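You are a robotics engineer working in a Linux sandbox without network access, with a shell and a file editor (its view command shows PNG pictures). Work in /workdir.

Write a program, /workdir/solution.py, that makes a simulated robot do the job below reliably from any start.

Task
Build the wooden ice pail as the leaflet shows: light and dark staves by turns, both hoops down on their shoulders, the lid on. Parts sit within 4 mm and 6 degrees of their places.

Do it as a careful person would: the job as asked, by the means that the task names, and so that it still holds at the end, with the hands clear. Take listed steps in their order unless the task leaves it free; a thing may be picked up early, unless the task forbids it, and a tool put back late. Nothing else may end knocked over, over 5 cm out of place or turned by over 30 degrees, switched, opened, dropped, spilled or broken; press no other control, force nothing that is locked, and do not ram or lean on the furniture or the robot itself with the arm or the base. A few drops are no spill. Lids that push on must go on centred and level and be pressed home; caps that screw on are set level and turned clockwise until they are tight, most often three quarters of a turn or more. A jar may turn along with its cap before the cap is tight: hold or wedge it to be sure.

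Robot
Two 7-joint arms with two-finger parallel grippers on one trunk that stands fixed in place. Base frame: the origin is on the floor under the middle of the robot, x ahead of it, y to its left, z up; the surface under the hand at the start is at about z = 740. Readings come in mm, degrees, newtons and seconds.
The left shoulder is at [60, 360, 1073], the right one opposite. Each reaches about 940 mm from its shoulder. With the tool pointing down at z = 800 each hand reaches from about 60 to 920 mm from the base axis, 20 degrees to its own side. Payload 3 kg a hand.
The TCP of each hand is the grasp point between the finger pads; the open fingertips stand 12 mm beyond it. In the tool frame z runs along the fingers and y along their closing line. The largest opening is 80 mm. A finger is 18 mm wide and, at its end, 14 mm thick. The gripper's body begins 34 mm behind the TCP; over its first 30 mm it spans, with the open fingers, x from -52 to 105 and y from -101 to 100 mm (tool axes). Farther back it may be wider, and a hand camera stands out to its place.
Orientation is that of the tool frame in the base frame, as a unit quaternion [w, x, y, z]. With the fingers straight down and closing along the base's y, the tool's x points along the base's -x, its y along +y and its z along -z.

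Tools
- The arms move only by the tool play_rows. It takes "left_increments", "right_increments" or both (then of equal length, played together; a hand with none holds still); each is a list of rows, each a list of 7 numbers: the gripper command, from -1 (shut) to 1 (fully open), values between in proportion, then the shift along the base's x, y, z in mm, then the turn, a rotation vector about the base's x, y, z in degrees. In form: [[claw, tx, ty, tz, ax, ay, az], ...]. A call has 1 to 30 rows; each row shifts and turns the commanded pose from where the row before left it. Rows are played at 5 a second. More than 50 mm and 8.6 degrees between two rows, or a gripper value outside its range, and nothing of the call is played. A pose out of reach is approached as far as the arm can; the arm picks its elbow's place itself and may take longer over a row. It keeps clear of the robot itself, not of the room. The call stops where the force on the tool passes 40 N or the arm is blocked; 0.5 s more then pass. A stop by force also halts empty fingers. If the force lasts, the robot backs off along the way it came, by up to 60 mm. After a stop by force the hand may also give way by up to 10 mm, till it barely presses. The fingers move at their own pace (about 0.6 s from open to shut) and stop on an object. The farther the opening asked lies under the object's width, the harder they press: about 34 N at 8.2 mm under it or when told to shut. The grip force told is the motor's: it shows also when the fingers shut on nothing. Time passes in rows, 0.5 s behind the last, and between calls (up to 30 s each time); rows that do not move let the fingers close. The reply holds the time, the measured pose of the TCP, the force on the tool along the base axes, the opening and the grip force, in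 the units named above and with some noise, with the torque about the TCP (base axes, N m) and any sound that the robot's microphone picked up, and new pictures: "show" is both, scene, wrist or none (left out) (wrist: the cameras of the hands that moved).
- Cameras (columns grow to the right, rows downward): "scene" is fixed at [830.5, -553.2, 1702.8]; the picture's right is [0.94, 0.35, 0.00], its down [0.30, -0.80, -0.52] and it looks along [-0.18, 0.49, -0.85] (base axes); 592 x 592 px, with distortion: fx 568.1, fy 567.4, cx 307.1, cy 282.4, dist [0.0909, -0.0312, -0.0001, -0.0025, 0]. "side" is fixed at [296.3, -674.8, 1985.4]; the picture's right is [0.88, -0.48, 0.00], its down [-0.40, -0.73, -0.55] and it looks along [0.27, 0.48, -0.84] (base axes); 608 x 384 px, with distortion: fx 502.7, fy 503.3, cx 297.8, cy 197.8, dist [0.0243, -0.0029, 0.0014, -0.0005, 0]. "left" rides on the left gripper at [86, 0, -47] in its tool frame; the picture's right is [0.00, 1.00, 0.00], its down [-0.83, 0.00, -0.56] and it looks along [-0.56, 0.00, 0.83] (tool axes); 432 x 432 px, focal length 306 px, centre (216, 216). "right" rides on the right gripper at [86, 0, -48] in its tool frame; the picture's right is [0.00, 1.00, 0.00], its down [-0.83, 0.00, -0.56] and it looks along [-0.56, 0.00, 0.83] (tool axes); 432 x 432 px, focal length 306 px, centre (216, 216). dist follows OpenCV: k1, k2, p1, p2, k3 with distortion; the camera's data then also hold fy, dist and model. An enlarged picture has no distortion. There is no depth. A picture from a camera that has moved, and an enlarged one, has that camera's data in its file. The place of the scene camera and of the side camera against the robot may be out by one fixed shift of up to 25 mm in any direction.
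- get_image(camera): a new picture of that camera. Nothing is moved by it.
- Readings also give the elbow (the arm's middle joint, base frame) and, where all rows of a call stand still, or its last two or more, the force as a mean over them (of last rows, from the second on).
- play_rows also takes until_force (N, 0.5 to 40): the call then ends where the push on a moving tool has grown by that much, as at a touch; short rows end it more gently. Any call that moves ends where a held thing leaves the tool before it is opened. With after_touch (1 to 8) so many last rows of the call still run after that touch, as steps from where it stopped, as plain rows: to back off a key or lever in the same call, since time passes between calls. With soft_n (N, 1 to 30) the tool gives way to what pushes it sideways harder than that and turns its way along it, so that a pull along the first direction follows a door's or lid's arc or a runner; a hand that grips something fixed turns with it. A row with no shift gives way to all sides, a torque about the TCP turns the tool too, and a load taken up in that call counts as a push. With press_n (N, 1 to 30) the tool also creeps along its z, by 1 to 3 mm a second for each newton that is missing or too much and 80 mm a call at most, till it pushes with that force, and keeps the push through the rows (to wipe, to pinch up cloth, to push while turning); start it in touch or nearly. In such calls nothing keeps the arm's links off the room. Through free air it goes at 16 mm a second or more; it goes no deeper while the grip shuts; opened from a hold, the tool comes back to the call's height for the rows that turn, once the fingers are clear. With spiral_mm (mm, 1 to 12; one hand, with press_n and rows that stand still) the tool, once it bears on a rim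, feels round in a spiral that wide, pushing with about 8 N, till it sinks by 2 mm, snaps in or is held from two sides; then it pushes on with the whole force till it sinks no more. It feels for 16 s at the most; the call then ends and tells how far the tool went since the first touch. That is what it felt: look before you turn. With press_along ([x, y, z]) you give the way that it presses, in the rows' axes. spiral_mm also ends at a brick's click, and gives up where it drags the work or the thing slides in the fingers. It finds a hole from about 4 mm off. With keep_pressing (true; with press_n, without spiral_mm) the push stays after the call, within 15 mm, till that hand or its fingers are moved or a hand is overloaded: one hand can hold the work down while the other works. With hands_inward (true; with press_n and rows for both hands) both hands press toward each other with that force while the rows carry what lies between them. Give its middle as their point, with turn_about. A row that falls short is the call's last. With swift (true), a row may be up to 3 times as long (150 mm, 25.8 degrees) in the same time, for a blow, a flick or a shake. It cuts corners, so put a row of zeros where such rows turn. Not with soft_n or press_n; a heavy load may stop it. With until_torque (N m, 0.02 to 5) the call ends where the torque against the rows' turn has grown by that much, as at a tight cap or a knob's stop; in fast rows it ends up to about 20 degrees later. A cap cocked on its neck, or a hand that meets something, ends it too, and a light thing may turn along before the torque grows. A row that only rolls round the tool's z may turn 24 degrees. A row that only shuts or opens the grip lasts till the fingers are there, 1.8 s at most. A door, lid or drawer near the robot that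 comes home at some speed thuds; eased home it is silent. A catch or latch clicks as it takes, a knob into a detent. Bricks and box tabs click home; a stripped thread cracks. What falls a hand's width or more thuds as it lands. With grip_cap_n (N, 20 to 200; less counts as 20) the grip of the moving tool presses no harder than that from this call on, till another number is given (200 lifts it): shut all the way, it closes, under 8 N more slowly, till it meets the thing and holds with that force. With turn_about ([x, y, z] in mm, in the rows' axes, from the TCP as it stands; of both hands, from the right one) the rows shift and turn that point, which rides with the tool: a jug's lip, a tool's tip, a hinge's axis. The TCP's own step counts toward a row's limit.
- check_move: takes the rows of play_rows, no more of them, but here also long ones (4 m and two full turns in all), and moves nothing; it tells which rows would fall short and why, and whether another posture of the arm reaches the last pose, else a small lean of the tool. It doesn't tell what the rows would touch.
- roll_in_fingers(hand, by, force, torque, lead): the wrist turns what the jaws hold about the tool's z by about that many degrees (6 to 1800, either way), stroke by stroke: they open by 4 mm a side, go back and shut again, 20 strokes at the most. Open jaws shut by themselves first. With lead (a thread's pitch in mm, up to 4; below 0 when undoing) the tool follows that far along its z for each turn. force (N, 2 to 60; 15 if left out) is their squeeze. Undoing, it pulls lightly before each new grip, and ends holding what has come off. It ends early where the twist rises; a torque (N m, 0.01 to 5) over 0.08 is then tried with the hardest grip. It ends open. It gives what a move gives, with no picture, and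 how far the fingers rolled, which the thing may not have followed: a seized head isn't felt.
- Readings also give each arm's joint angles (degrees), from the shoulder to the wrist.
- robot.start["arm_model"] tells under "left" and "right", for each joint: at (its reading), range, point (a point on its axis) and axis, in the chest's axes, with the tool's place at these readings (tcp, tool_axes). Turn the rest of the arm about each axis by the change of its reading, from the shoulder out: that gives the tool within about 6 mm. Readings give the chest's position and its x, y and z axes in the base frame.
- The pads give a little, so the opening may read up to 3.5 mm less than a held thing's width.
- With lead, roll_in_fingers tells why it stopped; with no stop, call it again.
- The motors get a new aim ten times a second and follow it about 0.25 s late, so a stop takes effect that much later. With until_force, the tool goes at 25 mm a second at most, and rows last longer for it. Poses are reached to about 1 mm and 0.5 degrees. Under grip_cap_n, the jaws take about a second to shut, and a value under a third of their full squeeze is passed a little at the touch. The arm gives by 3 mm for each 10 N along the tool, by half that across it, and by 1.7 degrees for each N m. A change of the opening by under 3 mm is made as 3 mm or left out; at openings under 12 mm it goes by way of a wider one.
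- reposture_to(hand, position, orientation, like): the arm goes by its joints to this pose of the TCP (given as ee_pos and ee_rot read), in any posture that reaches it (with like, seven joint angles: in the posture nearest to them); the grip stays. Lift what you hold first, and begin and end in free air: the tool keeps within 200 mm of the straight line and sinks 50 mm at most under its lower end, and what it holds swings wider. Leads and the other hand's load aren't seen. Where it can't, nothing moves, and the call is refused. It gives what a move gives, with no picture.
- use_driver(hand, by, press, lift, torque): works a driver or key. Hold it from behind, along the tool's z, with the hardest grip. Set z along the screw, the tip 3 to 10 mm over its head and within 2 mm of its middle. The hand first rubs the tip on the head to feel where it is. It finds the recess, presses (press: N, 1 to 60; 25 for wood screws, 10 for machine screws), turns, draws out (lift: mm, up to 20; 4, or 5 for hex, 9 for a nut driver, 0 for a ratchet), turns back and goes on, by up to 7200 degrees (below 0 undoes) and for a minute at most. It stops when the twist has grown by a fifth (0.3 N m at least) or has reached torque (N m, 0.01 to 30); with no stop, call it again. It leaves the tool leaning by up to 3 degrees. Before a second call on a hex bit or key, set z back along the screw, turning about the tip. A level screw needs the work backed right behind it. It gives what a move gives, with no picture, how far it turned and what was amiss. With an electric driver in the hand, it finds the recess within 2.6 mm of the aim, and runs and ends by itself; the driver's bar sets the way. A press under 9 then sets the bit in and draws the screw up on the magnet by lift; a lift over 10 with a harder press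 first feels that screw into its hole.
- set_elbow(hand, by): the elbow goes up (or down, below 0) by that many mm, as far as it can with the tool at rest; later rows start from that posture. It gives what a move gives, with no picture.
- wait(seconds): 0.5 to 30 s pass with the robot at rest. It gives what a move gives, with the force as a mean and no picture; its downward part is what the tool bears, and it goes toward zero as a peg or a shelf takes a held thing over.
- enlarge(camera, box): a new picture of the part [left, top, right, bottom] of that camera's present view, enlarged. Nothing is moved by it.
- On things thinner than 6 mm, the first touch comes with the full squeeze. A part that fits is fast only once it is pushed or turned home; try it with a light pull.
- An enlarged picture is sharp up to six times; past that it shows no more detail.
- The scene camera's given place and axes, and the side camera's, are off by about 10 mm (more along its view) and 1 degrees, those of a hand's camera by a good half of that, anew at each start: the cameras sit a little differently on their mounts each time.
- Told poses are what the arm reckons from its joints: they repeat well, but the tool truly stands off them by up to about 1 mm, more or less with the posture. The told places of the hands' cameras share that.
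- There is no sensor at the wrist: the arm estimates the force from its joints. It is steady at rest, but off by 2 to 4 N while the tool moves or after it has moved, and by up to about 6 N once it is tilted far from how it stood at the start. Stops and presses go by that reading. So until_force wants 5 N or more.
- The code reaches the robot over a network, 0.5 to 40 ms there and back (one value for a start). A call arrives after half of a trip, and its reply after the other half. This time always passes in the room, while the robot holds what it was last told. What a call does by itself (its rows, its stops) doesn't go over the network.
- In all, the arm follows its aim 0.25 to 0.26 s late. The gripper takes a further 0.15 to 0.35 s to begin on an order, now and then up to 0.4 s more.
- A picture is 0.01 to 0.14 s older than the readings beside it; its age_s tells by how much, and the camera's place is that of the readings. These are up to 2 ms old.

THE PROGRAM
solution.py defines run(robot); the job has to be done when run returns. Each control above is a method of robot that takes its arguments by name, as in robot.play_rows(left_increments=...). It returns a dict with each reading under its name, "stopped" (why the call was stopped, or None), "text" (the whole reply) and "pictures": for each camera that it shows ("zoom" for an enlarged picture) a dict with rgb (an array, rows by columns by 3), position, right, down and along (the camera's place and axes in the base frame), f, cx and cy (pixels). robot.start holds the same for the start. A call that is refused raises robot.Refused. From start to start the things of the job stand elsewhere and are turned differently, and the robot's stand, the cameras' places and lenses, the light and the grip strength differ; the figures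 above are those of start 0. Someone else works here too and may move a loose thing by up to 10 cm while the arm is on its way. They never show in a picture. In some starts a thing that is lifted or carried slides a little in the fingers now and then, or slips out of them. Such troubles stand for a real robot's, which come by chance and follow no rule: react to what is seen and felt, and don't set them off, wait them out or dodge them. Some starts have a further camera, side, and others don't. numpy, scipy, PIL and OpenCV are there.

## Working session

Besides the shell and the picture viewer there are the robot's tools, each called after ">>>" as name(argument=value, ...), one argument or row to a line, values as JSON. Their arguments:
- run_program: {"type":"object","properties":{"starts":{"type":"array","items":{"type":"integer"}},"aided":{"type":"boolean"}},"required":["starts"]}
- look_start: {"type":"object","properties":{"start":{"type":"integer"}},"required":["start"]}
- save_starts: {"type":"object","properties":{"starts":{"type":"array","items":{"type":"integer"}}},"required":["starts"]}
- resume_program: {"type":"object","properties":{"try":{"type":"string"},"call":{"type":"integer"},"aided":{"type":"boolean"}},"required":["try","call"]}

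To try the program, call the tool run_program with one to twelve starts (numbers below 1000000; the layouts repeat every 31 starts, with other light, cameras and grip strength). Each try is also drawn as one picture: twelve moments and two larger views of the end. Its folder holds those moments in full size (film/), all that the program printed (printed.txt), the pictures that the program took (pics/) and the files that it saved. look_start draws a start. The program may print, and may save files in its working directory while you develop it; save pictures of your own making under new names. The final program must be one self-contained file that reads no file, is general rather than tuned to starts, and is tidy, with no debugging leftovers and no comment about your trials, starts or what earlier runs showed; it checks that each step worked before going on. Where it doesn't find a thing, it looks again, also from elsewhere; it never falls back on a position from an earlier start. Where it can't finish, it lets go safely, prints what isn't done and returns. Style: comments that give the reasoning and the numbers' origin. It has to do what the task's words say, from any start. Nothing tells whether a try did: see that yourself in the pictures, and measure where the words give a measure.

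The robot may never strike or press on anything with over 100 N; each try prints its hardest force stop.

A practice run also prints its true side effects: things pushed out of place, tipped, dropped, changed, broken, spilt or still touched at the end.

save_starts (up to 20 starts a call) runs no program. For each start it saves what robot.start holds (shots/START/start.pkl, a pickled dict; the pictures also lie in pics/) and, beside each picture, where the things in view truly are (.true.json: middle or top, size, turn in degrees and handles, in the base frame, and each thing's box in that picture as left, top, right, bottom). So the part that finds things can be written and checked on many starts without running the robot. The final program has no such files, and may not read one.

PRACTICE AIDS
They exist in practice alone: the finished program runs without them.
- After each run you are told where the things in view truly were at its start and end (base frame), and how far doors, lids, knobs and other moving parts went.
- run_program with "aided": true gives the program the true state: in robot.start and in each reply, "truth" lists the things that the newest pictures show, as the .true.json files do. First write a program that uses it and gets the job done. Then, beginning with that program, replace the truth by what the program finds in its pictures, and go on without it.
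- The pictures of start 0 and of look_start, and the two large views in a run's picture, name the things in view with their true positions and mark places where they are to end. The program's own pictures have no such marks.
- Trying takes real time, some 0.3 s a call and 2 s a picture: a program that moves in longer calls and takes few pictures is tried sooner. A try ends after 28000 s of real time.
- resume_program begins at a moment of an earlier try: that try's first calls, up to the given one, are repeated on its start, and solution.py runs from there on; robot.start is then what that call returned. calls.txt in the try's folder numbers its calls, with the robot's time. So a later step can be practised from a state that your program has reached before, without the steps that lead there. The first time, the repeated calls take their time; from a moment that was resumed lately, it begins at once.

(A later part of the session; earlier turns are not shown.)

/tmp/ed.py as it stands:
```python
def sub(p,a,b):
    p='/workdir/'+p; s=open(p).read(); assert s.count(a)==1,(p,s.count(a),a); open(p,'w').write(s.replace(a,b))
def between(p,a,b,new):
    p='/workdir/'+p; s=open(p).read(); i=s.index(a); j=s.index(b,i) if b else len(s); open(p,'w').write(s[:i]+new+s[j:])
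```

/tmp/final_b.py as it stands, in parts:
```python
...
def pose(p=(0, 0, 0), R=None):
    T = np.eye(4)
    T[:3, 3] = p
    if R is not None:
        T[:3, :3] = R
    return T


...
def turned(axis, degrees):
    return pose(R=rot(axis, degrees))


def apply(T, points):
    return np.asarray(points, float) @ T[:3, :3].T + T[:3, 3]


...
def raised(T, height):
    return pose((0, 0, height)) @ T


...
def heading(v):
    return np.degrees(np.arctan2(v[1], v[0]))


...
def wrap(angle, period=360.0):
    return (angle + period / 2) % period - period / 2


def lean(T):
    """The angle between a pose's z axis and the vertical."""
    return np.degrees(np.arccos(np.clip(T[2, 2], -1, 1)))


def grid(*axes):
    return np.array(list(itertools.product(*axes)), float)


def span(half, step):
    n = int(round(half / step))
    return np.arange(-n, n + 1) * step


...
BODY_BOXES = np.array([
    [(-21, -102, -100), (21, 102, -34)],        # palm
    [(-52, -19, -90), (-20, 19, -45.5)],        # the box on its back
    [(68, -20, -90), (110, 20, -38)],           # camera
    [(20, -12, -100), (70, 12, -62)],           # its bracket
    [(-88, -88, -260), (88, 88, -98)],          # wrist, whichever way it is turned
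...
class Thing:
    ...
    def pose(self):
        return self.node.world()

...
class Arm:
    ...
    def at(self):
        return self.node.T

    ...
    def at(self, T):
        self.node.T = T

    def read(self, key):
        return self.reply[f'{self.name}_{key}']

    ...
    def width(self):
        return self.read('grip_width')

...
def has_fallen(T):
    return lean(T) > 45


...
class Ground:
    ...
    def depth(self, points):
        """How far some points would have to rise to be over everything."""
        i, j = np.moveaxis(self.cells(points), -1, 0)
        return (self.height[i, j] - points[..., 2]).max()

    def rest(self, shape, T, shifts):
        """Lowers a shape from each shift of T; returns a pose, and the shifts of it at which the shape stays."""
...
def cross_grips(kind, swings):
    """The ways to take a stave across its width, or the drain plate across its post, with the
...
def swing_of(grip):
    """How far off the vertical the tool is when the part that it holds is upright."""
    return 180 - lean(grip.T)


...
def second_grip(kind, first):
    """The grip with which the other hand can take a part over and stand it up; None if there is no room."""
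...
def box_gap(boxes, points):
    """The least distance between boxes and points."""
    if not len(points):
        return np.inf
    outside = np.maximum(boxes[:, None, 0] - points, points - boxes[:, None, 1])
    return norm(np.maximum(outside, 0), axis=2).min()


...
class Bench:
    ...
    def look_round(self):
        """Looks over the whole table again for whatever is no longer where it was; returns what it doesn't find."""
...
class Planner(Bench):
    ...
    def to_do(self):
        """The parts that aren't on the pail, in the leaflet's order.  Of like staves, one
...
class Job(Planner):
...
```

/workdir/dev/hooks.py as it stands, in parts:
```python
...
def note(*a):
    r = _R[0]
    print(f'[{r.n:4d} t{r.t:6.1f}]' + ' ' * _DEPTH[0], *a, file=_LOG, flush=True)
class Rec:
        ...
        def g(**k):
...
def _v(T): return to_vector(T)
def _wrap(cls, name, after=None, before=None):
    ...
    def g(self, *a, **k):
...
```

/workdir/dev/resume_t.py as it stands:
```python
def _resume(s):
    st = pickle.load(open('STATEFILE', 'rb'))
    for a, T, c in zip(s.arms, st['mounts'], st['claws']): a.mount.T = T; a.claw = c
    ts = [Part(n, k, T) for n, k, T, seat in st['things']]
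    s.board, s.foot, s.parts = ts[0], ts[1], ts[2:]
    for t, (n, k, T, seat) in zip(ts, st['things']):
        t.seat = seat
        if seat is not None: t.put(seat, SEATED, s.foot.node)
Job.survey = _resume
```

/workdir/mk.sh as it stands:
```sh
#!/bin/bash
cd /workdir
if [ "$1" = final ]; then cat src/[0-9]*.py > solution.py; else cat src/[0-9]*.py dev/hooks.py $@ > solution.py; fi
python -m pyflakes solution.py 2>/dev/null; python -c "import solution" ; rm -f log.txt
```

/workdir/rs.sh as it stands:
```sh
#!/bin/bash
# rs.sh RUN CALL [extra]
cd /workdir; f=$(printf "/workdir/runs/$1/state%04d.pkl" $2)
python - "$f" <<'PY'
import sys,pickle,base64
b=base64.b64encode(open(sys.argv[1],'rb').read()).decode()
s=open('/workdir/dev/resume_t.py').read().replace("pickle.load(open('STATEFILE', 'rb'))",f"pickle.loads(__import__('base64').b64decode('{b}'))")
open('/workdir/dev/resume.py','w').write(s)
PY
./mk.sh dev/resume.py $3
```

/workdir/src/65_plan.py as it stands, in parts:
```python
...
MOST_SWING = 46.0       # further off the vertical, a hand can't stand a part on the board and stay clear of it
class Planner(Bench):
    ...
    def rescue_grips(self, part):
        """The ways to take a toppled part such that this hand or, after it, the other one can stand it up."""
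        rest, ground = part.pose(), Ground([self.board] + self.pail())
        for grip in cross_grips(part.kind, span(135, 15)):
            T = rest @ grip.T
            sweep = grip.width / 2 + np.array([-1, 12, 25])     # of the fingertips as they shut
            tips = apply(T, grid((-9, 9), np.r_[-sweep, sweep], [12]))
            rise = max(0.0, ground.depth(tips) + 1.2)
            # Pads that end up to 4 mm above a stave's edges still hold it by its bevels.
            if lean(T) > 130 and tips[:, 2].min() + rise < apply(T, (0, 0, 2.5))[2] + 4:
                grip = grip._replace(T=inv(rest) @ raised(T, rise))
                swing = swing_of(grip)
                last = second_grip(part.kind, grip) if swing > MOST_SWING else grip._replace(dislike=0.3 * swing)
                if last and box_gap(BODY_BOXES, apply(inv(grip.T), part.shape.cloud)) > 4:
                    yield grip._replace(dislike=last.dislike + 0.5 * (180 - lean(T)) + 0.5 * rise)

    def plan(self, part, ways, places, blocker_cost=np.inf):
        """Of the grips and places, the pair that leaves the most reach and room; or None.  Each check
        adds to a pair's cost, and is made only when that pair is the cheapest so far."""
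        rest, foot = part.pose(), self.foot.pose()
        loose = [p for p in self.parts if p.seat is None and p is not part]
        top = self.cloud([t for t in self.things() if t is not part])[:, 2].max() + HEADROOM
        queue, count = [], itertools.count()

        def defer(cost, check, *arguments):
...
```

View /workdir/v/a.png

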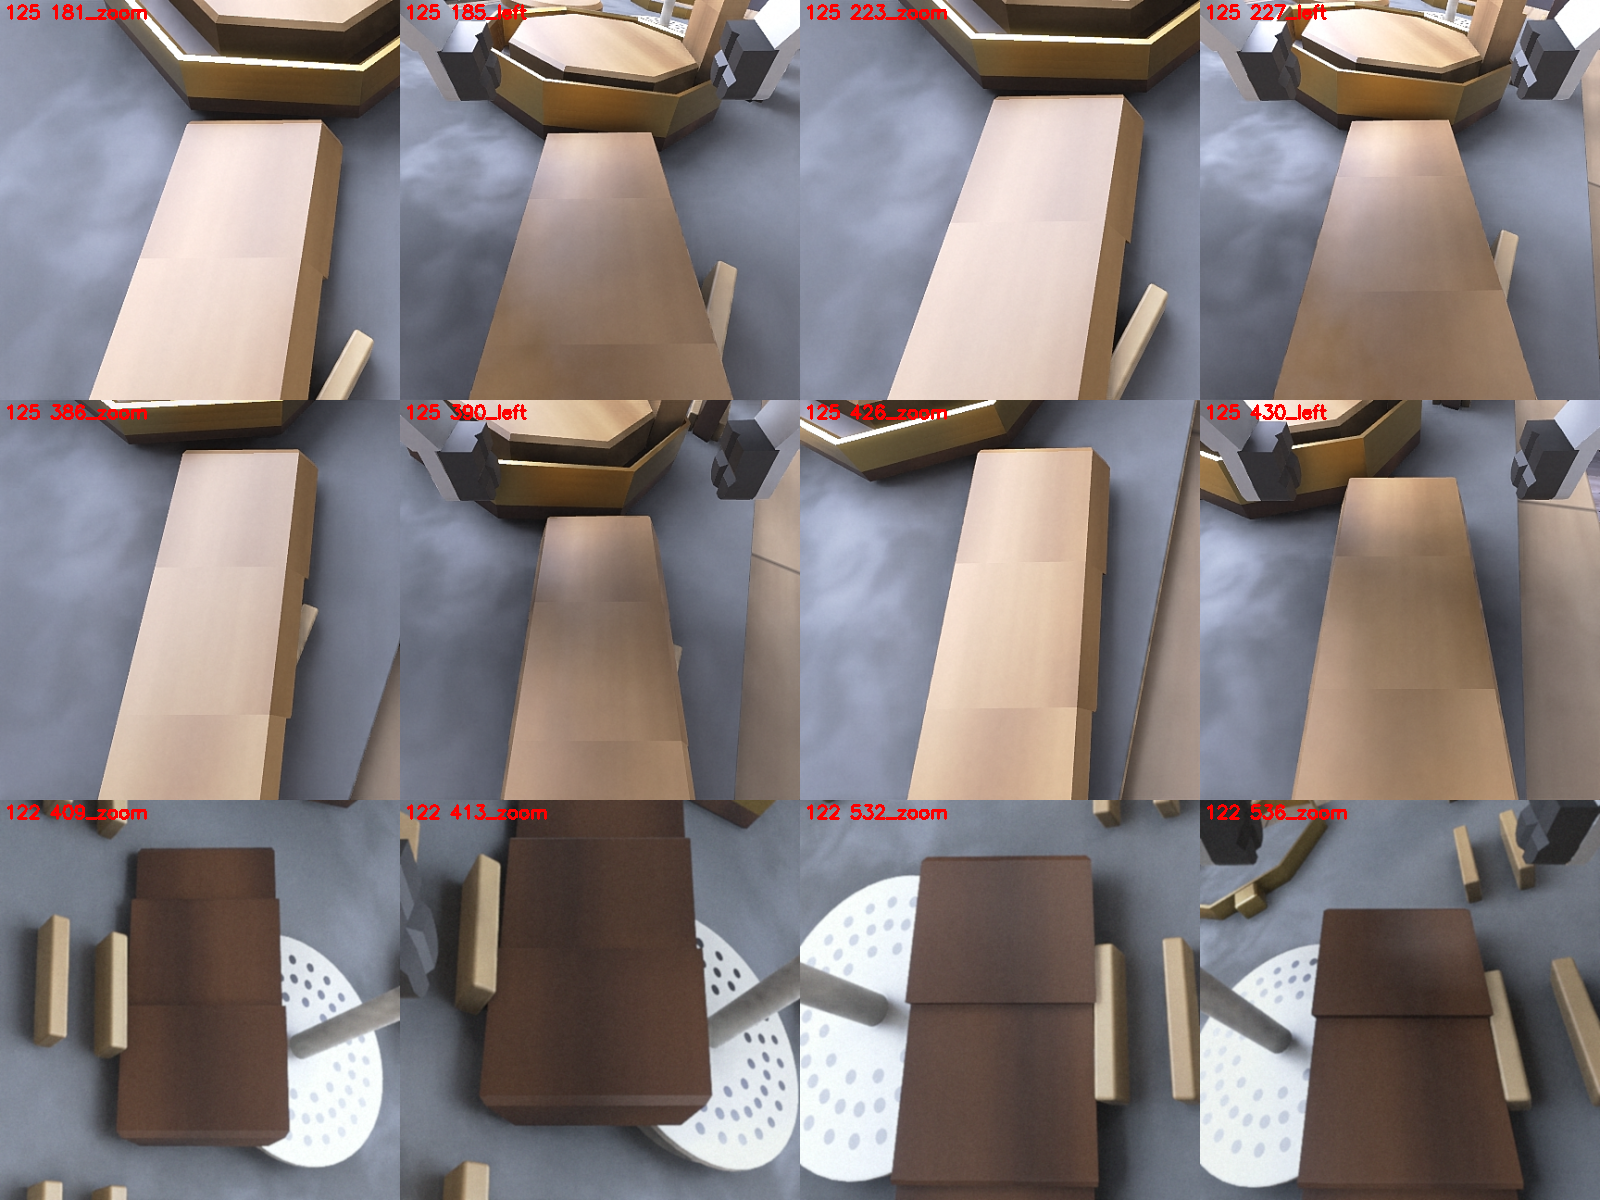

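```bash
cd /workdir && ./mk.sh dev/short.py; cat dev/short.py; cat > dev/two.py <<'E'

_to_do = Job.to_do
Job.to_do = lambda s: [p for p in _to_do(s) if p.kind == 'stave']
_jaws = Arm.jaws
def _j(s, o):
    c = s.claw; _jaws(s, o)
    if c != s.claw and o == 0: note('SHUT w', s.width(), 'F', s.read('contact_force'), 'at', s.at[:3, 3])
Arm.jaws = _j
_wrap(Job, 'have', None, lambda s, a, p, g, src: note('have grip', _v(g.T), 'width %.1f' % g.width, 'tool in part', _v(inv(p.pose()) @ a.at), 'part lean %.0f' % lean(p.pose()), 'xz %.2f' % p.pose()[2, 0], 'yz %.2f' % p.pose()[2, 1]))
E
./mk.sh dev/two.py
```

```text
TRIES = 1
_adv = Job.advance
def _adv2(s, p):
    global TRIES
    TRIES = 1 if p.kind == 'black hoop' else 14
    return _adv(s, p)
Job.advance = _adv2
TRIES = 14
```

>>> run_program(
  starts=[122,125],
  aided=true,
)

```text
start 122: the program ran to its end; ended at 701 s after 436 calls; force stops 0; side effects: none; picture: runs/052_start122/film.png
truly, at the start (base frame, mm): pail foot middle [773.0, -28.0, 764.0], turned -90.0 degrees; light stave middle [628.0, 78.0, 804.0], turned -90.0 degrees; dark stave middle [627.0, -132.0, 804.0], turned -90.0 degrees; light stave middle [629.0, 161.0, 804.0], turned -90.0 degrees; dark stave middle [627.0, -215.0, 804.0], turned -90.0 degrees; light stave middle [629.0, 244.0, 804.0], turned -90.0 degrees; dark stave middle [626.0, -298.0, 804.0], turned -90.0 degrees; light stave middle [629.0, 327.0, 804.0], turned -90.0 degrees; dark stave middle [626.0, -381.0, 804.0], turned -90.0 degrees; black hoop middle [813.0, 323.0, 757.0], turned -70.0 degrees; brass hoop middle [791.0, -390.0, 755.0], turned 111.0 degrees; steel liner middle [824.0, 132.0, 801.0], turned -90.0 degrees; drain plate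 middle [713.0, -222.0, 793.0], turned -104.0 degrees; pail lid middle [845.0, -187.0, 770.0], turned -90.0 degrees; grey work board middle [743.0, -28.0, 750.0], turned -90.0 degrees; door lever middle [389.0, 622.0, 1021.0], turned to -0.0 degrees (shut 0.0, open 40.0)
truly, at the end (base frame, mm): pail foot middle [724.0, -27.0, 764.0], turned -76.0 degrees; light stave middle [667.0, -40.0, 814.0], turned -76.0 degrees; dark stave middle [674.0, 4.0, 814.0], turned -122.0 degrees; light stave middle [710.0, 30.0, 814.0], turned -167.0 degrees; dark stave middle [693.0, -77.0, 814.0], turned -31.0 degrees; light stave middle [737.0, -84.0, 814.0], turned 14.0 degrees; dark stave middle [774.0, -57.0, 814.0], turned 58.0 degrees; light stave middle [780.0, -13.0, 814.0], turned 104.0 degrees; dark stave middle [754.0, 23.0, 814.0], turned 149.0 degrees; black hoop middle [813.0, 323.0, 757.0], turned -70.0 degrees; brass hoop middle [791.0, -390.0, 755.0], turned 111.0 degrees; steel liner middle [825.0, 132.0, 801.0], turned -91.0 degrees; drain plate middle [713.0, -222.0, 793.0], turned -104.0 degrees; pail lid middle [845.0, -187.0, 770.0], turned -90.0 degrees; door lever middle [389.0, 622.0, 1021.0], turned to -0.0 degrees (shut 0.0, open 40.0)
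truly, parts that move: door lever turns from 0 (shut) to 40 (open) degrees: -0 at the start, -0 to -0 on the way, -0 at the end
Setback: the left arm was stopped on its way: stopped in row 8 (left hand): the held thing left the tool; the commanded pose is now the measured one.
The pail is built.
calls 436 pics 90 robot time 700.3 real 520 cpu 106 elbows 377.1 -415.0

start 125: the program ran to its end; ended at 526 s after 345 calls; force stops 0; side effects: none; picture: runs/052_start125/film.png
truly, at the start (base frame, mm): pail foot middle [770.0, 72.0, 764.0], turned -90.0 degrees; light stave middle [625.0, 177.0, 804.0], turned -90.0 degrees; dark stave middle [624.0, -33.0, 804.0], turned -90.0 degrees; light stave middle [625.0, 260.0, 804.0], turned -90.0 degrees; dark stave middle [624.0, -116.0, 804.0], turned -90.0 degrees; light stave middle [625.0, 343.0, 804.0], turned -90.0 degrees; dark stave middle [624.0, -199.0, 804.0], turned -90.0 degrees; light stave middle [625.0, 426.0, 804.0], turned -90.0 degrees; dark stave middle [624.0, -282.0, 804.0], turned -90.0 degrees; black hoop middle [796.0, 465.0, 757.0], turned -99.0 degrees; brass hoop middle [760.0, -290.0, 755.0], turned -175.0 degrees; steel liner middle [820.0, 232.0, 801.0], turned -90.0 degrees; drain plate middle [718.0, -93.0, 793.0], turned -90.0 degrees; pail lid middle [842.0, -86.0, 770.0], turned -90.0 degrees; grey work board middle [740.0, 72.0, 750.0], turned -90.0 degrees
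truly, at the end (base frame, mm): pail foot middle [714.0, 47.0, 764.0], turned -61.0 degrees; light stave middle [663.0, 19.0, 814.0], turned -61.0 degrees; dark stave middle [658.0, 64.0, 814.0], turned -106.0 degrees; light stave middle [686.0, 98.0, 814.0], turned -152.0 degrees; dark stave middle [698.0, -10.0, 814.0], turned -16.0 degrees; light stave middle [743.0, -4.0, 814.0], turned 29.0 degrees; dark stave middle [771.0, 31.0, 814.0], turned 74.0 degrees; light stave middle [766.0, 75.0, 814.0], turned 119.0 degrees; dark stave middle [731.0, 103.0, 814.0], turned 164.0 degrees; black hoop middle [796.0, 465.0, 757.0], turned -99.0 degrees; brass hoop middle [760.0, -290.0, 755.0], turned -175.0 degrees; steel liner middle [820.0, 232.0, 801.0], turned -90.0 degrees; drain plate middle [718.0, -93.0, 793.0], turned -90.0 degrees; pail lid middle [842.0, -86.0, 770.0], turned -90.0 degrees; door lever middle [389.0, 722.0, 1021.0], turned to -0.0 degrees (shut 0.0, open 40.0)
truly, parts that move: door lever turns from 0 (shut) to 40 (open) degrees: -0 at the start, -0 to -0 on the way, -0 at the end
The pail is built.
calls 345 pics 75 robot time 525.2 real 374 cpu 51 elbows 405.1 -394.8
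```

```bash
cd /workdir && grep -n "=== add\|SETBACK" runs/052_start125/log.txt runs/052_start122/log.txt | cut -c1-120; ls runs/052_start12[25]/state*; awk '$2>515 && $2<610' runs/051_start122/calls.txt | awk '{printf "%s:%s:%s ", $1,$2,$4}'
cat > dev/after.py <<'E'
_resume0 = Job.survey
def _survey2(s):
    _resume0(s); s.drawn = True
    for a in s.arms: a.claw = a.width() / 40 - 1
    s.to_do()[0].lost = True
    s.look_round()
Job.survey = _survey2
_lr = Job.look_round
E
cat dev/two.py dev/after.py > dev/after2.py
```

```text
runs/052_start125/log.txt:25:[  43 t  62.2] === add light stave
runs/052_start125/log.txt:38:[  79 t 125.3] === add light stave
runs/052_start125/log.txt:49:[ 107 t 168.4] === add light stave
runs/052_start125/log.txt:62:[ 141 t 215.9] === add light stave
runs/052_start125/log.txt:75:[ 175 t 266.1] === add light stave
runs/052_start125/log.txt:88:[ 209 t 319.9] === add dark stave
runs/052_start125/log.txt:101:[ 243 t 367.3] === add dark stave
runs/052_start125/log.txt:114:[ 277 t 417.6] === add dark stave
runs/052_start125/log.txt:127:[ 311 t 473.2] === add dark stave
runs/052_start122/log.txt:25:[  43 t  64.7] === add light stave
runs/052_start122/log.txt:38:[  79 t 128.2] === add light stave
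runs/052_start122/log.txt:49:[ 107 t 167.5] === add light stave
runs/052_start122/log.txt:62:[ 141 t 217.1] === add light stave
runs/052_start122/log.txt:70:[ 155 t 238.6]   SETBACK in add the left arm was stopped on its way: stopped in row 8 (left
runs/052_start122/log.txt:89:[ 182 t 273.9] === add light stave
runs/052_start122/log.txt:114:[ 232 t 383.2] === add light stave
runs/052_start122/log.txt:127:[ 266 t 435.5] === add light stave
runs/052_start122/log.txt:140:[ 300 t 490.7] === add dark stave
runs/052_start122/log.txt:153:[ 334 t 540.2] === add dark stave
runs/052_start122/log.txt:166:[ 368 t 589.8] === add dark stave
runs/052_start122/log.txt:179:[ 402 t 646.7] === add dark stave
runs/052_start122/state0043.pkl
runs/052_start122/state0079.pkl
runs/052_start122/state0107.pkl
runs/052_start122/state0141.pkl
runs/052_start122/state0182.pkl
runs/052_start122/state0232.pkl
runs/052_start122/state0266.pkl
runs/052_start122/state0300.pkl
runs/052_start122/state0334.pkl
runs/052_start122/state0368.pkl
runs/052_start122/state0402.pkl
runs/052_start125/state0043.pkl
runs/052_start125/state0079.pkl
runs/052_start125/state0107.pkl
runs/052_start125/state0141.pkl
runs/052_start125/state0175.pkl
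runs/052_start125/state0209.pkl
runs/052_start125/state0243.pkl
runs/052_start125/state0277.pkl
runs/052_start125/state0311.pkl
319:516.5:play_rows 320:517.8:play_rows 321:518.9:wait 322:518.9:enlarge 323:520.5:play_rows 324:523.0:play_rows 325:524.0:wait 326:524.0:enlarge 327:526.0:play_rows 328:527.2:play_rows 329:528.9:play_rows 330:531.5:play_rows 331:532.8:play_rows 332:533.6:play_rows 333:534.7:play_rows 334:536.4:play_rows 335:537.6:play_rows 336:538.9:play_rows 337:542.8:reposture_to 338:544.3:play_rows 339:547.5:play_rows 340:548.5:wait 341:548.5:get_image 342:550.7:play_rows 343:551.7:wait 344:551.8:get_image 345:552.7:play_rows 346:556.1:reposture_to 347:559.3:play_rows 348:560.3:wait 349:560.3:get_image 350:562.5:play_rows 351:563.5:wait 352:563.5:get_image 353:564.6:wait 354:564.6:get_image 355:565.6:play_rows 356:569.0:reposture_to 357:570.0:wait 358:570.1:get_image 359:600.1:check_move 360:602.8:reposture_to 361:604.3:play_rows 362:605.4:play_rows 363:606.5:wait 364:606.5:enlarge 365:608.2:play_rows 
```

```bash
cd /workdir && sed -i 's/^_lr = .*//' dev/after2.py && cat >> dev/after2.py <<'E'
TRIES = 4
_adv = Job.advance
def _adv3(s, p):
    if not has_fallen(p.pose()): raise KeyboardInterrupt if 0 else RuntimeError('stood up')
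    return _adv(s, p)
Job.advance = _adv3
E
./rs.sh 052_start125 107 dev/after2.py
```

```text
(no output)
```

>>> resume_program(
  try="051_start125",
  call=128,
  aided=true,
)

```text
start 125: the program ran to its end; ended at 541 s after 187 calls; force stops 0; side effects: none; picture: runs/053_start125/film.png
truly, at the start (base frame, mm): pail foot middle [770.0, 72.0, 764.0], turned -90.0 degrees; light stave middle [625.0, 177.0, 804.0], turned -90.0 degrees; dark stave middle [624.0, -33.0, 804.0], turned -90.0 degrees; light stave middle [625.0, 260.0, 804.0], turned -90.0 degrees; dark stave middle [624.0, -116.0, 804.0], turned -90.0 degrees; light stave middle [625.0, 343.0, 804.0], turned -90.0 degrees; dark stave middle [624.0, -199.0, 804.0], turned -90.0 degrees; light stave middle [625.0, 426.0, 804.0], turned -90.0 degrees; dark stave middle [624.0, -282.0, 804.0], turned -90.0 degrees; black hoop middle [796.0, 465.0, 757.0], turned -99.0 degrees; brass hoop middle [760.0, -290.0, 755.0], turned -175.0 degrees; steel liner middle [820.0, 232.0, 801.0], turned -90.0 degrees; drain plate middle [718.0, -93.0, 793.0], turned -90.0 degrees; pail lid middle [842.0, -86.0, 770.0], turned -90.0 degrees; grey work board middle [740.0, 72.0, 750.0], turned -90.0 degrees
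truly, at the end (base frame, mm): pail foot middle [711.0, 51.0, 764.0], turned -61.0 degrees; light stave middle [660.0, 24.0, 814.0], turned -61.0 degrees; dark stave middle [625.0, -33.0, 804.0], turned -90.0 degrees; light stave middle [760.0, -179.0, 804.0], turned -1.0 degrees; dark stave middle [624.0, -116.0, 804.0], turned -90.0 degrees; light stave middle [625.0, 343.0, 804.0], turned -90.0 degrees; dark stave middle [624.0, -199.0, 804.0], turned -90.0 degrees; light stave middle [625.0, 426.0, 804.0], turned -90.0 degrees; dark stave middle [624.0, -282.0, 804.0], turned -90.0 degrees; black hoop middle [796.0, 465.0, 757.0], turned -99.0 degrees; brass hoop middle [760.0, -290.0, 755.0], turned -175.0 degrees; steel liner middle [820.0, 232.0, 801.0], turned -90.0 degrees; drain plate middle [718.0, -93.0, 793.0], turned -90.0 degrees; pail lid middle [842.0, -86.0, 770.0], turned -90.0 degrees; door lever middle [389.0, 722.0, 1021.0], turned to -0.0 degrees (shut 0.0, open 40.0)
truly, parts that move: door lever turns from 0 (shut) to 40 (open) degrees: -0 at the start, -0 to -0 on the way, -0 at the end
Setback: the fingers missed the light stave.
Setback: the fingers missed the light stave.
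Setback: the fingers missed the light stave.
Not finished: no headway.  Not on the pail: light stave, light stave, light stave, dark stave, dark stave, dark stave, dark stave, black hoop, brass hoop, liner, drain plate, lid.
calls 187 pics 39 robot time 541.5 real 374 cpu 82 elbows 380.1 -399.0
```

```bash
cd /workdir && grep -v "^\[.\{12\}\] *\(board\|foot\|light stave\|dark stave\|liner\|lid\|drain plate\|brass hoop\|black hoop\) \[" runs/053_start125/log.txt | cut -c1-240 | head -70; sed -n '/^def stave_shape/,/^def /p;/^STAVE/p' src/20_shapes.py; sed -n '/^def finger_boxes/,/^def /p' src/20_shapes.py
```

```text
[  21 t 226.2]  PARTS li 0.80/186
[  21 t 226.2]  again light stave found [648.96 172.75 763.14] lean 86 xz -0.99 [0.89, 0.88, 0.88, 0.75, 0.75, 0.75]
[  21 t 226.2] === add light stave
[  21 t 226.2]   ASIDE light stave [648.96 172.75 763.14] lean 86
[  22 t 226.2]    plan light stave left dislike 18 slot 151 [675.22 123.39] yaw -62>-62 tilt 13>11 stretch 562 562 []
[  26 t 261.6]     look light stave True [675.76 123.62 766.3  -82.93  58.89  96.92] [0.88, 0.66, 0.47, 0.45, 0.88]
[  30 t 269.1]     look light stave True [675.4  124.22 765.85 -82.55  58.8   97.28] [0.85, 0.79, 0.35, 0.34, 0.81]
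[  33 t 274.1]     STOP  row 8 (left hand): the force on the tool changed by as much as w [-2.5, -0.8, 2.4] [668.6, 134.2, 769.6] w 72.6 []
[  34 t 275.7]     SHUT w 47.0 F [-2.0, -0.8, 6.9] at [669.5 133.9 772.6]
[  34 t 275.7]     have grip [ -3.42   1.91  11.62 142.8   -0.   109.58] width 53.2 tool in part [ -5.67   1.65  11.8  142.72  -0.29 109.33] part lean 86 xz -0.99 yz 0.14
[  36 t 278.9]     SETBACK in take the fingers missed the light stave []
[  41 t 289.2] hands free
[  59 t 312.5]  PARTS li 0.78/178
[  59 t 312.5] === add light stave
[  59 t 312.5]   ASIDE light stave [647.76 172.05 763.45] lean 86
[  60 t 312.5]    plan light stave left dislike 18 slot 152 [672.9  122.11] yaw -63>-63 tilt 14>11 stretch 562 562 []
[  64 t 327.7]     look light stave True [673.37 122.56 766.61 -81.91  59.94  96.14] [0.88, 0.87, 0.9, 0.78, '..', 0.65, 0.41, 0.44, 0.87]
[  68 t 335.2]     look light stave True [673.36 123.14 766.15 -81.55  59.83  96.53] [0.87, 0.79, 0.36, 0.34, 0.84]
[  71 t 340.2]     STOP  row 8 (left hand): the force on the tool changed by as much as w [-2.2, -1.8, 1.7] [666.7, 132.0, 770.1] w 73.0 []
[  72 t 341.9]     SHUT w 46.6 F [-3.0, -1.9, 8.6] at [667.6 131.7 773. ]
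[  72 t 341.9]     have grip [ -3.33   2.02  11.55 142.8   -0.   109.58] width 53.2 tool in part [ -5.77   2.32  10.71 142.5   -0.89 109.52] part lean 86 xz -0.99 yz 0.14
[  74 t 345.1]     SETBACK in take the fingers missed the light stave []
[  79 t 355.3] hands free
[  97 t 378.5]  PARTS li 0.80/177
[  97 t 378.5] === add light stave
[  97 t 378.5]   ASIDE light stave [646.61 171.92 763.54] lean 86
[  98 t 378.5]    plan light stave left dislike 23 slot 151 [670.25 121.26] yaw -65>-65 tilt 14>11 stretch 554 554 []
[ 102 t 395.1]     look light stave True [670.79 121.66 766.77 -80.45  61.39  95.31] [0.89, 0.86, 0.88, 0.8, '..', 0.68, 0.44, 0.47, 0.89]
[ 106 t 402.4]     look light stave True [670.6  122.15 766.27 -80.22  61.31  95.58] [0.87, 0.79, 0.29, 0.34, 0.84]
[ 109 t 407.7]     STOP  row 8 (left hand): the force on the tool changed by as much as w [-0.7, -1.0, 1.1] [659.2, 142.6, 769.9] w 73.0 []
[ 110 t 409.3]     SHUT w 47.4 F [-2.5, -1.0, 8.1] at [659.8 142.4 773.9]
[ 110 t 409.3]     have grip [ -2.78   2.02  23.53 142.8   -0.   109.58] width 53.2 tool in part [ -5.59   2.49  23.4  142.99  -0.48 109.2 ] part lean 86 xz -0.99 yz 0.15
[ 112 t 412.4]     SETBACK in take the fingers missed the light stave []
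[ 117 t 422.9] hands free
[ 135 t 447.7]  PARTS li 0.77/172
[ 135 t 447.7] === add light stave
[ 135 t 447.7]   ASIDE light stave [644.93 171.35 763.87] lean 86
[ 136 t 447.7]    plan light stave left dislike 22 slot 152 [667.52 120.21] yaw -66>-66 tilt 14>11 stretch 547 547 []
[ 140 t 462.9]     look light stave True [668.71 119.86 765.86 -78.68  61.71  95.46] [0.89, 0.87, 0.88, 0.81, '..', 0.69, 0.31, 0.39, 0.87]
[ 144 t 470.3]     look light stave True [668.47 120.78 766.21 -79.04  62.01  95.08] [0.88, 0.75, 0.24, 0.27, 0.88]
[ 147 t 475.1]     STOP  row 8 (left hand): the force on the tool changed by as much as w [-1.3, -0.4, 0.7] [652.4, 151.9, 770.2] w 73.0 []
[ 148 t 476.7]     SHUT w 49.9 F [-1.3, -0.8, 6.2] at [652.8 151.9 772.9]
[ 148 t 476.7]     have grip [ -2.08   2.03  35.46 142.8   -0.   109.58] width 53.2 tool in part [ -3.52   2.91  35.19 142.45  -0.39 109.11] part lean 86 xz -0.98 yz 0.16
[ 148 t 476.7]    took light stave w 49.9 f 29.1 inhand [0.64 0.87 1.33 0.6  0.1  0.14] [] F [-1.3, -0.8, 6.2]
[ 150 t 480.9]    hand over from left [ -2.08   2.03  35.46 142.8   -0.   109.58] to [   9.35   -0.    101.17 -173.87    0.     46.59]
[ 152 t 486.4]     swung left True [663.07 -71.09 979.21] [52.5, 36.4, -30.9, 93.9, 84.0, 60.5, 68.1] [241.9, 192.1, 1285.2]
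[ 155 t 490.9]     swung right True [ 660.16 -195.5  1052.21] [-15.9, 15.3, 20.5, 110.2, 54.0, 64.4, -115.1] [220.0, -375.2, 1358.0]
[ 158 t 491.9]     check held True [ 0.18 -0.82  0.73  4.91 -1.37 -1.23] [0.69, 0.69] w 49.9
[ 162 t 500.2]     trim [-0.16  0.09  0.29  0.07 -0.1  -0.19]
[ 163 t 500.9]     trimmed [ 0.09  0.11  0.11 -0.11 -0.07 -0.19]
[ 164 t 502.8]     trim [-0.51  0.23  0.   -0.11 -0.07 -0.19]
[ 165 t 503.5]     trimmed [-0.36 -0.03 -0.53 -0.11 -0.07 -0.19]
[ 166 t 505.1]     SHUT w 48.2 F [-0.1, 1.1, -2.3] at [ 663.2 -108.6  984. ]
[ 166 t 505.1]     have grip [   9.35   -0.    101.17 -173.87    0.     46.59] width 49.1 tool in part [   9.35   -0.26  100.93 -173.76    0.51   46.88] part lean 24 xz -0.40 yz 0.02
[ 168 t 510.4]    handed 48.2 [-0.1, 1.1, -2.3] [-0.12 -0.25 -0.2  -0.11  0.2  -0.31]
[ 171 t 516.0]    plan light stave right dislike 9 slot -119 [ 759.85 -171.57] yaw 95>90 tilt 54>30 stretch 532 617 []
[ 173 t 519.1]     swung right True [ 759.6  -180.92 1041.33] [-19.8, 35.5, 36.4, 84.3, 11.3, 60.5, -84.9] [300.0, -395.2, 1292.0]
[ 177 t 521.4]     check held True [ 0.26 -0.49  1.07 -0.88 -0.13 -0.77] [0.71, 0.7, 0.7] w 48.2
[ 180 t 532.3]     STOP  row 13 (right hand): the force on the tool changed by as much as [0.7, -0.1, -0.8] [759.7, -181.6, 850.7] w 48.2 []
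[ 185 t 540.1]    set down
[ 185 t 540.1]  set aside light stave [ 759.93 -172.45  748.43   -0.36   -0.07  -90.37] []
[ 187 t 541.5] hands free
STAVE_APOTHEM = 52.0            # inner face of a 13 mm stave, centred in the 51.7 to 65.35 groove
STAVE_HEIGHT = 110.0
def stave_shape():
    """Origin at the lower middle of the flat inner face, x towards the stepped outer face."""
    def section(thick, z):
        inner, outer = 21.18, 21.18 + thick * TAN_22
        return np.array([[0, -inner, z], [thick, -outer, z], [thick, outer, z], [0, inner, z]])

    s = Shape()
    for thick, low, high, n in ((13.05, 1.2, LOWER_SHOULDER, 8), (10.55, LOWER_SHOULDER, UPPER_SHOULDER, 8),
                                (8.1, UPPER_SHOULDER, 107.05, 4)):
        a, b = section(thick, low), section(thick, high)
        s.solid(a, b)
        for k in range(4):
            s.line(a[k], b[k], n)
        s.line(a[1], a[2], 7)
        s.line(b[1], b[2], 7)
        # The grain changes at each step; seen edge on, these short lines are all that fixes a stave's lean.
        s.line(a[0], a[1], 6)
        s.line(a[3], a[2], 6)
        s.paint += [[x, y, (low + high) / 2 + dz] for x in (0, thick) for y in (-12, 0, 12) for dz in (-5, 5)]
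    end, top = section(13.05, 1.2), section(6.05, STAVE_HEIGHT)
    s.solid(section(8.1, 107.05), top)
    s.line(end[0], end[3], 7)
    for edge, n in (([0, 1], 4), ([2, 3], 4), ([0, 3], 8), ([1, 2], 8)):
        s.line(*top[edge], n)
    return s.finish()


def hoop_shape(inner, outer, height, lug_end, lug_height):
def finger_boxes(opening):
    """Low and high corners, in the tool frame, of both pads and both fingers above them."""
    gap = opening / 2
    boxes = []
    for side in (-1, 1):
        for x, ys, zs in ((9.5, (0, 14.5), (-7, 12)), (11, (8, 27), (-34, -7))):
            y = sorted(side * (gap + v) for v in ys)
            boxes.append([(-x, y[0], zs[0]), (x, y[1], zs[1])])
    return np.array(boxes, float)


# The rest of the hand as seen by the other hand's camera, within the told outer bounds.
BODY_BOXES = np.array([
    [(-21, -102, -100), (21, 102, -34)],        # palm
    [(-52, -19, -90), (-20, 19, -45.5)],        # the box on its back
    [(68, -20, -90), (110, 20, -38)],           # camera
    [(20, -12, -100), (70, 12, -62)],           # its bracket
    [(-88, -88, -260), (88, 88, -98)],          # wrist, whichever way it is turned
], float)


def corners_of(boxes):
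```

```bash
cd /workdir && python - <<'E'
exec(open('/tmp/ed.py').read())
between('src/65_plan.py',"        for grip in cross_grips(part.kind, span(135, 15)):","    def plan(self, part, ways","""        # The pads meet only a stave's edges, so where it lies askew the closing line may also stay level.
        askew = np.clip(wrap(heading(rest[2]), 180), -12, 12)
        for grip, roll in itertools.product(cross_grips(part.kind, span(135, 15)), [0] + [askew] * (abs(askew) > 2)):
            edges = apply(grip.T, grid([0], (-grip.width / 2, grip.width / 2), [2.5]))
            T = rest @ pose(edges.mean(0)) @ turned('z', roll) @ pose(-edges.mean(0)) @ grip.T
            sweep = grip.width / 2 + np.array([-1, 12, 25])     # of the fingertips as they shut
            tips = apply(T, grid((-9, 9), np.r_[-sweep, sweep], [12])).reshape(2, 2, 3, 3)
            rise = max(0.0, ground.depth(tips) + 1.2)
            # Pads that end up to 4 mm short of a stave's edges still hold it by its bevels, but less surely.
            short = max(0.0, *(tips[:, :, 0, 2].min(0) + rise - apply(rest, edges)[:, 2]))
            if lean(T) > 130 and short < 4:
                grip = grip._replace(T=inv(rest) @ raised(T, rise))
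                swing = swing_of(grip)
                last = second_grip(part.kind, grip) if swing > MOST_SWING else grip._replace(dislike=0.3 * swing)
                if last and box_gap(BODY_BOXES, apply(inv(grip.T), part.shape.cloud)) > 4:
                    yield grip._replace(dislike=last.dislike + 0.5 * (180 - lean(T)) + 0.5 * rise + 5 * short)

""")
sub('src/65_plan.py',"""        askew = np.clip(wrap(heading(rest[2]), 180), -12, 12)
        for grip, roll in itertools.product(cross_grips(part.kind, span(135, 15)), [0] + [askew] * (abs(askew) > 2)):
""","""        askew = np.clip(wrap(heading(rest[2]), 180), -12, 12)
        rolls = (0, askew) if abs(askew) > 2 else (0,)
        for grip, roll in itertools.product(cross_grips(part.kind, span(135, 15)), rolls):
""")
E
./rs.sh 052_start125 107 dev/after2.py; tail -25 dev/t11.py | cut -c1-220
```

```text
    a.at=a.aim=pose((500,-330*a.side,1090),tool_axes(40*a.side,28))
def _over(s,a):
    st,t,g=a.held,s.other(a),second_grip(a.held.kind,a.grip); half=lean(inv(g.T)@a.grip.T)/2
    t.at=t.aim=pose((s.board.middle()[0]-110,0,960),tool_axes(90*t.side,half)); st.put(inv(g.T),PADS,t.node); t.held,t.grip,a.held=st,g,None; OUT.append('over'); return t
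def _add(s,pl):
    pl.part.put(pl.place,SEATED,s.foot.node); pl.part.seat=pl.place; OUT.append('+%s%s%.0f'%(pl.part.name[:2],pl.arm.name[0].upper(),pl.grip.dislike))
def _draw(s,st,way):
    if not s.plan(st,grips('stave'),[st.seat]): raise Setback('no hold')
    s.foot.put(way[-1],STANDING); s.drawn=True; OUT.append('draw')
Job.take,Job.lift,Job.set_down,Job.hand_over,Job.add,Job.draw_pail=_take,_lift,_down,_over,_add,_draw
def go(s,until=lambda:False):
    OUT.clear(); n=0; few=99
    try:
        while s.to_do() and not until():
            if len(s.to_do())<few: few,n=len(s.to_do()),0
            n+=1
            if n>8: raise Setback('no headway')
            s.advance(s.to_do()[0])
    except Setback as e: OUT.append('FAIL '+str(e))
    return ' '.join(OUT)
if __name__=='__main__':
    cs=falls()
    for i in [int(a) for a in sys.argv[2:]] or range(int(sys.argv[1]),len(cs),2):
        s,p=job_of_fall(cs[i]); t=time.time()
        print(i,go(s,lambda:p.seat is not None),'%.0fs'%(time.time()-t),flush=True)
```

>>> resume_program(
  try="051_start125",
  call=128,
  aided=true,
)

```text
start 125: the program ran to its end; ended at 340 s after 72 calls; force stops 0; side effects: none; picture: runs/054_start125/film.png
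truly, at the start (base frame, mm): pail foot middle [770.0, 72.0, 764.0], turned -90.0 degrees; light stave middle [625.0, 177.0, 804.0], turned -90.0 degrees; dark stave middle [624.0, -33.0, 804.0], turned -90.0 degrees; light stave middle [625.0, 260.0, 804.0], turned -90.0 degrees; dark stave middle [624.0, -116.0, 804.0], turned -90.0 degrees; light stave middle [625.0, 343.0, 804.0], turned -90.0 degrees; dark stave middle [624.0, -199.0, 804.0], turned -90.0 degrees; light stave middle [625.0, 426.0, 804.0], turned -90.0 degrees; dark stave middle [624.0, -282.0, 804.0], turned -90.0 degrees; black hoop middle [796.0, 465.0, 757.0], turned -99.0 degrees; brass hoop middle [760.0, -290.0, 755.0], turned -175.0 degrees; steel liner middle [820.0, 232.0, 801.0], turned -90.0 degrees; drain plate middle [718.0, -93.0, 793.0], turned -90.0 degrees; pail lid middle [842.0, -86.0, 770.0], turned -90.0 degrees; grey work board middle [740.0, 72.0, 750.0], turned -90.0 degrees
truly, at the end (base frame, mm): pail foot middle [711.0, 51.0, 764.0], turned -61.0 degrees; light stave middle [660.0, 24.0, 814.0], turned -61.0 degrees; dark stave middle [624.0, -33.0, 804.0], turned -90.0 degrees; light stave middle [780.0, -168.0, 804.0], turned -1.0 degrees; dark stave middle [624.0, -116.0, 804.0], turned -90.0 degrees; light stave middle [625.0, 343.0, 804.0], turned -90.0 degrees; dark stave middle [624.0, -199.0, 804.0], turned -90.0 degrees; light stave middle [625.0, 426.0, 804.0], turned -90.0 degrees; dark stave middle [624.0, -282.0, 804.0], turned -90.0 degrees; black hoop middle [796.0, 465.0, 757.0], turned -99.0 degrees; brass hoop middle [760.0, -290.0, 755.0], turned -175.0 degrees; steel liner middle [820.0, 232.0, 801.0], turned -90.0 degrees; drain plate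 middle [718.0, -93.0, 793.0], turned -90.0 degrees; pail lid middle [842.0, -86.0, 770.0], turned -90.0 degrees; door lever middle [389.0, 722.0, 1021.0], turned to -0.0 degrees (shut 0.0, open 40.0)
truly, parts that move: door lever turns from 0 (shut) to 40 (open) degrees: -0 at the start, -0 to -0 on the way, -0 at the end
Traceback (most recent call last):
  File "solution.py", line 2364, in run
    try: _run(r)
         ~~~~^^^
  File "solution.py", line 2219, in run
    trouble = job.build()
  File "solution.py", line 2209, in build
    self.advance(self.to_do()[0])
    ~~~~~~~~~~~~^^^^^^^^^^^^^^^^^
  File "solution.py", line 2398, in _adv3
    if not has_fallen(p.pose()): raise KeyboardInterrupt if 0 else RuntimeError('stood up')
                                 ^^^^^^^^^^^^^^^^^^^^^^^^^^^^^^^^^^^^^^^^^^^^^^^^^^^^^^^^^^
RuntimeError: stood up
calls 72 pics 15 robot time 340.3 real 134 cpu 50 elbows 381.0 -382.9
```

```bash
cd /workdir && F='^\[.\{12\}\] *\(board\|foot\|light stave\|dark stave\|liner\|lid\|drain plate\|brass hoop\|black hoop\) \['; grep -v "$F" runs/054_start125/log.txt | grep "plan\|SHUT\|have\|SETBACK\|held\|set aside" | cut -c1-220 | head -24; ./rs.sh 052_start122 334 dev/after2.py
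```

```text
[  22 t 226.4]    plan light stave left dislike 13 slot 152 [675.25 123.54] yaw -63>-63 tilt 11>11 stretch 546 546 []
[  34 t 275.7]     SHUT w 51.0 F [-1.9, -1.7, 4.0] at [669.6 132.9 763.6]
[  34 t 275.7]     have grip [  3.49   1.33  11.15 138.78  -9.58 106.49] width 53.2 tool in part [  3.13   0.91  10.58 138.58  -9.93 106.49] part lean 85 xz -0.99 yz 0.14
[  45 t 293.2]     check held True [-0.   -0.27 -0.23 -0.58 -0.4  -0.38] [0.71, 0.71] w 51.0
[  53 t 305.2]     SHUT w 48.3 F [-0.7, -1.4, -1.6] at [ 660.4 -114.3  980.8]
[  53 t 305.2]     have grip [   8.75   -0.    101.41 -178.46    0.     23.49] width 49.1 tool in part [  8.44   0.13 101.95 178.49   0.27 -23.08] part lean 30 xz -0.51 yz -0.02
[  58 t 316.5]    plan light stave right dislike 4 slot -119 [ 779.87 -161.6 ] yaw 89>90 tilt 45>15 stretch 524 646 []
[  64 t 322.0]     check held True [ 0.86 -0.32  1.13 -0.81 -0.28 -2.33] [0.63, 0.63, 0.61] w 48.3
[  72 t 340.3]  set aside light stave [ 780.47 -161.96  748.76   -0.08   -0.05  -90.01] []
```

>>> resume_program(
  try="051_start122",
  call=338,
  aided=true,
)

```text
start 122: the program ran to its end; ended at 784 s after 111 calls; force stops 0; side effects: none; picture: runs/055_start122/film.png
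truly, at the start (base frame, mm): pail foot middle [773.0, -28.0, 764.0], turned -90.0 degrees; light stave middle [628.0, 78.0, 804.0], turned -90.0 degrees; dark stave middle [627.0, -132.0, 804.0], turned -90.0 degrees; light stave middle [629.0, 161.0, 804.0], turned -90.0 degrees; dark stave middle [627.0, -215.0, 804.0], turned -90.0 degrees; light stave middle [629.0, 244.0, 804.0], turned -90.0 degrees; dark stave middle [626.0, -298.0, 804.0], turned -90.0 degrees; light stave middle [629.0, 327.0, 804.0], turned -90.0 degrees; dark stave middle [626.0, -381.0, 804.0], turned -90.0 degrees; black hoop middle [813.0, 323.0, 757.0], turned -70.0 degrees; brass hoop middle [791.0, -390.0, 755.0], turned 111.0 degrees; steel liner middle [824.0, 132.0, 801.0], turned -90.0 degrees; drain plate middle [713.0, -222.0, 793.0], turned -104.0 degrees; pail lid middle [845.0, -187.0, 770.0], turned -90.0 degrees; grey work board middle [743.0, -28.0, 750.0], turned -90.0 degrees; door lever middle [389.0, 622.0, 1021.0], turned to -0.0 degrees (shut 0.0, open 40.0)
truly, at the end (base frame, mm): pail foot middle [722.0, -27.0, 764.0], turned -76.0 degrees; light stave middle [665.0, -41.0, 814.0], turned -76.0 degrees; dark stave middle [672.0, 3.0, 814.0], turned -121.0 degrees; light stave middle [708.0, 29.0, 814.0], turned -166.0 degrees; dark stave middle [692.0, -77.0, 814.0], turned -31.0 degrees; light stave middle [736.0, -84.0, 814.0], turned 14.0 degrees; dark stave middle [715.0, 203.0, 804.0], turned 1.0 degrees; light stave middle [779.0, -12.0, 814.0], turned 104.0 degrees; dark stave middle [626.0, -381.0, 804.0], turned -90.0 degrees; black hoop middle [813.0, 323.0, 757.0], turned -70.0 degrees; brass hoop middle [791.0, -390.0, 755.0], turned 111.0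 degrees; steel liner middle [824.0, 132.0, 801.0], turned -90.0 degrees; drain plate middle [714.0, -222.0, 793.0], turned -104.0 degrees; pail lid middle [845.0, -187.0, 770.0], turned -90.0 degrees; door lever middle [389.0, 622.0, 1021.0], turned to -0.0 degrees (shut 0.0, open 40.0)
truly, parts that move: door lever turns from 0 (shut) to 40 (open) degrees: -0 at the start, -0 to -0 on the way, -0 at the end
Setback: the fingers missed the dark stave.
Traceback (most recent call last):
  File "solution.py", line 2364, in run
    try: _run(r)
         ~~~~^^^
  File "solution.py", line 2219, in run
    trouble = job.build()
  File "solution.py", line 2209, in build
    self.advance(self.to_do()[0])
    ~~~~~~~~~~~~^^^^^^^^^^^^^^^^^
  File "solution.py", line 2398, in _adv3
    if not has_fallen(p.pose()): raise KeyboardInterrupt if 0 else RuntimeError('stood up')
                                 ^^^^^^^^^^^^^^^^^^^^^^^^^^^^^^^^^^^^^^^^^^^^^^^^^^^^^^^^^^
RuntimeError: stood up
calls 111 pics 23 robot time 784.1 real 908 cpu 352 elbows 378.1 -377.9
```

```bash
cd /workdir && grep "again\|plan\|SHUT\|have\|SETBACK\|held\|set aside" runs/055_start122/log.txt | cut -c1-220 | head -30
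```

```text
[  22 t 570.0]  again dark stave found [ 665.54 -208.11  766.23] lean 90 xz 0.81 [0.65, 0.65, 0.65, 0.65, 0.56, 0.55]
[  22 t 570.0]  again dark stave found [691.08 -75.95 813.93] lean 0 xz 0.00 [0.51, 0.5, 0.47, 0.42, 0.42, 0.39]
[  23 t 570.0]    plan dark stave right dislike 35 slot 163 [ 666.31 -263.87] yaw -93>-93 tilt 24>0 stretch 466 466 []
[  36 t 627.8]     SHUT w 25.3 F [-2.7, 1.4, 19.3] at [ 663.3 -255.2  788.4]
[  36 t 627.8]     have grip [ 21.54   4.9    9.94   9.42 -89.64   9.42] width 53.2 tool in part [ 26.2   10.66   8.81   9.09 -89.64   9.37] part lean 90 xz 0.83 yz 0.56
[  38 t 631.2]     SETBACK in take the fingers missed the dark stave []
[  62 t 667.4]    plan dark stave right dislike 16 slot 165 [ 669.07 -261.79] yaw -88>-88 tilt 25>1 stretch 468 468 []
[  74 t 712.9]     SHUT w 52.5 F [0.0, 0.9, 0.1] at [ 667.  -251.5  781.2]
[  74 t 712.9]     have grip [ 22.42   3.18   9.82   0.   -90.    -0.  ] width 53.2 tool in part [ 19.02   4.56  10.22  -0.18 -89.9    0.1 ] part lean 91 xz 0.93 yz 0.37
[  84 t 729.4]     check held True [ 2.07  3.94 -3.05  0.36  0.89 -5.07] [0.29, 0.33, 0.29, 0.29, '..', 0.3, 0.44, 0.82, 0.55] w 52.5
[  92 t 747.5]     SHUT w 49.0 F [-1.1, 1.3, 0.6] at [661.2 145.7 970.8]
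[  92 t 747.5]     have grip [  8.1   0.  101.5   0.  180.    0. ] width 49.1 tool in part [  7.99   0.88 101.45  -0.06 179.5    0.32] part lean 45 xz 0.70 yz 0.06
[  97 t 758.5]    plan dark stave left dislike -0 slot -104 [714.54 208.37] yaw -88>-90 tilt 45>0 stretch 501 586 []
[ 103 t 764.3]     check held True [-2.42  0.62  1.44  1.11  0.61  0.7 ] [0.55, 0.55] w 48.8
[ 111 t 784.1]  set aside dark stave [715.11 208.79 748.21   0.11   0.07 -89.89] []
```

```bash
cd /workdir && cp /tmp/final_b.py solution.py && export OMP_NUM_THREADS=1 && (python dev/t31.py 0 $(seq 0 2 236) > /tmp/f0.txt 2>&1 & python dev/t31.py 1 -1 $(seq 1 2 235) > /tmp/f1.txt 2>&1; wait); cat /tmp/f0.txt /tmp/f1.txt | wc -l; grep -h "FAIL\|Error" /tmp/f0.txt /tmp/f1.txt | cut -c1-160
```

```text
Still running in the background as job /tmp/bash_jobs.1000/86d697003bf4 (pid 23697).
```

```bash
cd /workdir; cat /tmp/bash_jobs.1000/86d697003bf4/rc 2>/dev/null; pgrep -af t31 | cut -c1-60; wc -l /tmp/f0.txt /tmp/f1.txt; grep -h "FAIL\|Error" /tmp/f0.txt /tmp/f1.txt | cut -c1-160
```

```text
0
  119 /tmp/f0.txt
  119 /tmp/f1.txt
  238 total
60 FAIL no way to move the dark stave 5s
148 FAIL no way to move the dark stave 10s
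188 FAIL no way to move the dark stave 36s
35 FAIL no way to move the light stave 32s
51 FAIL no way to move the light stave 57s
143 FAIL no way to move the dark stave 18s
147 SHOVE[r way -63 rel -67 tilt 0 dz 1] li:r36 over FAIL no room to stand the light stave up 66s
```

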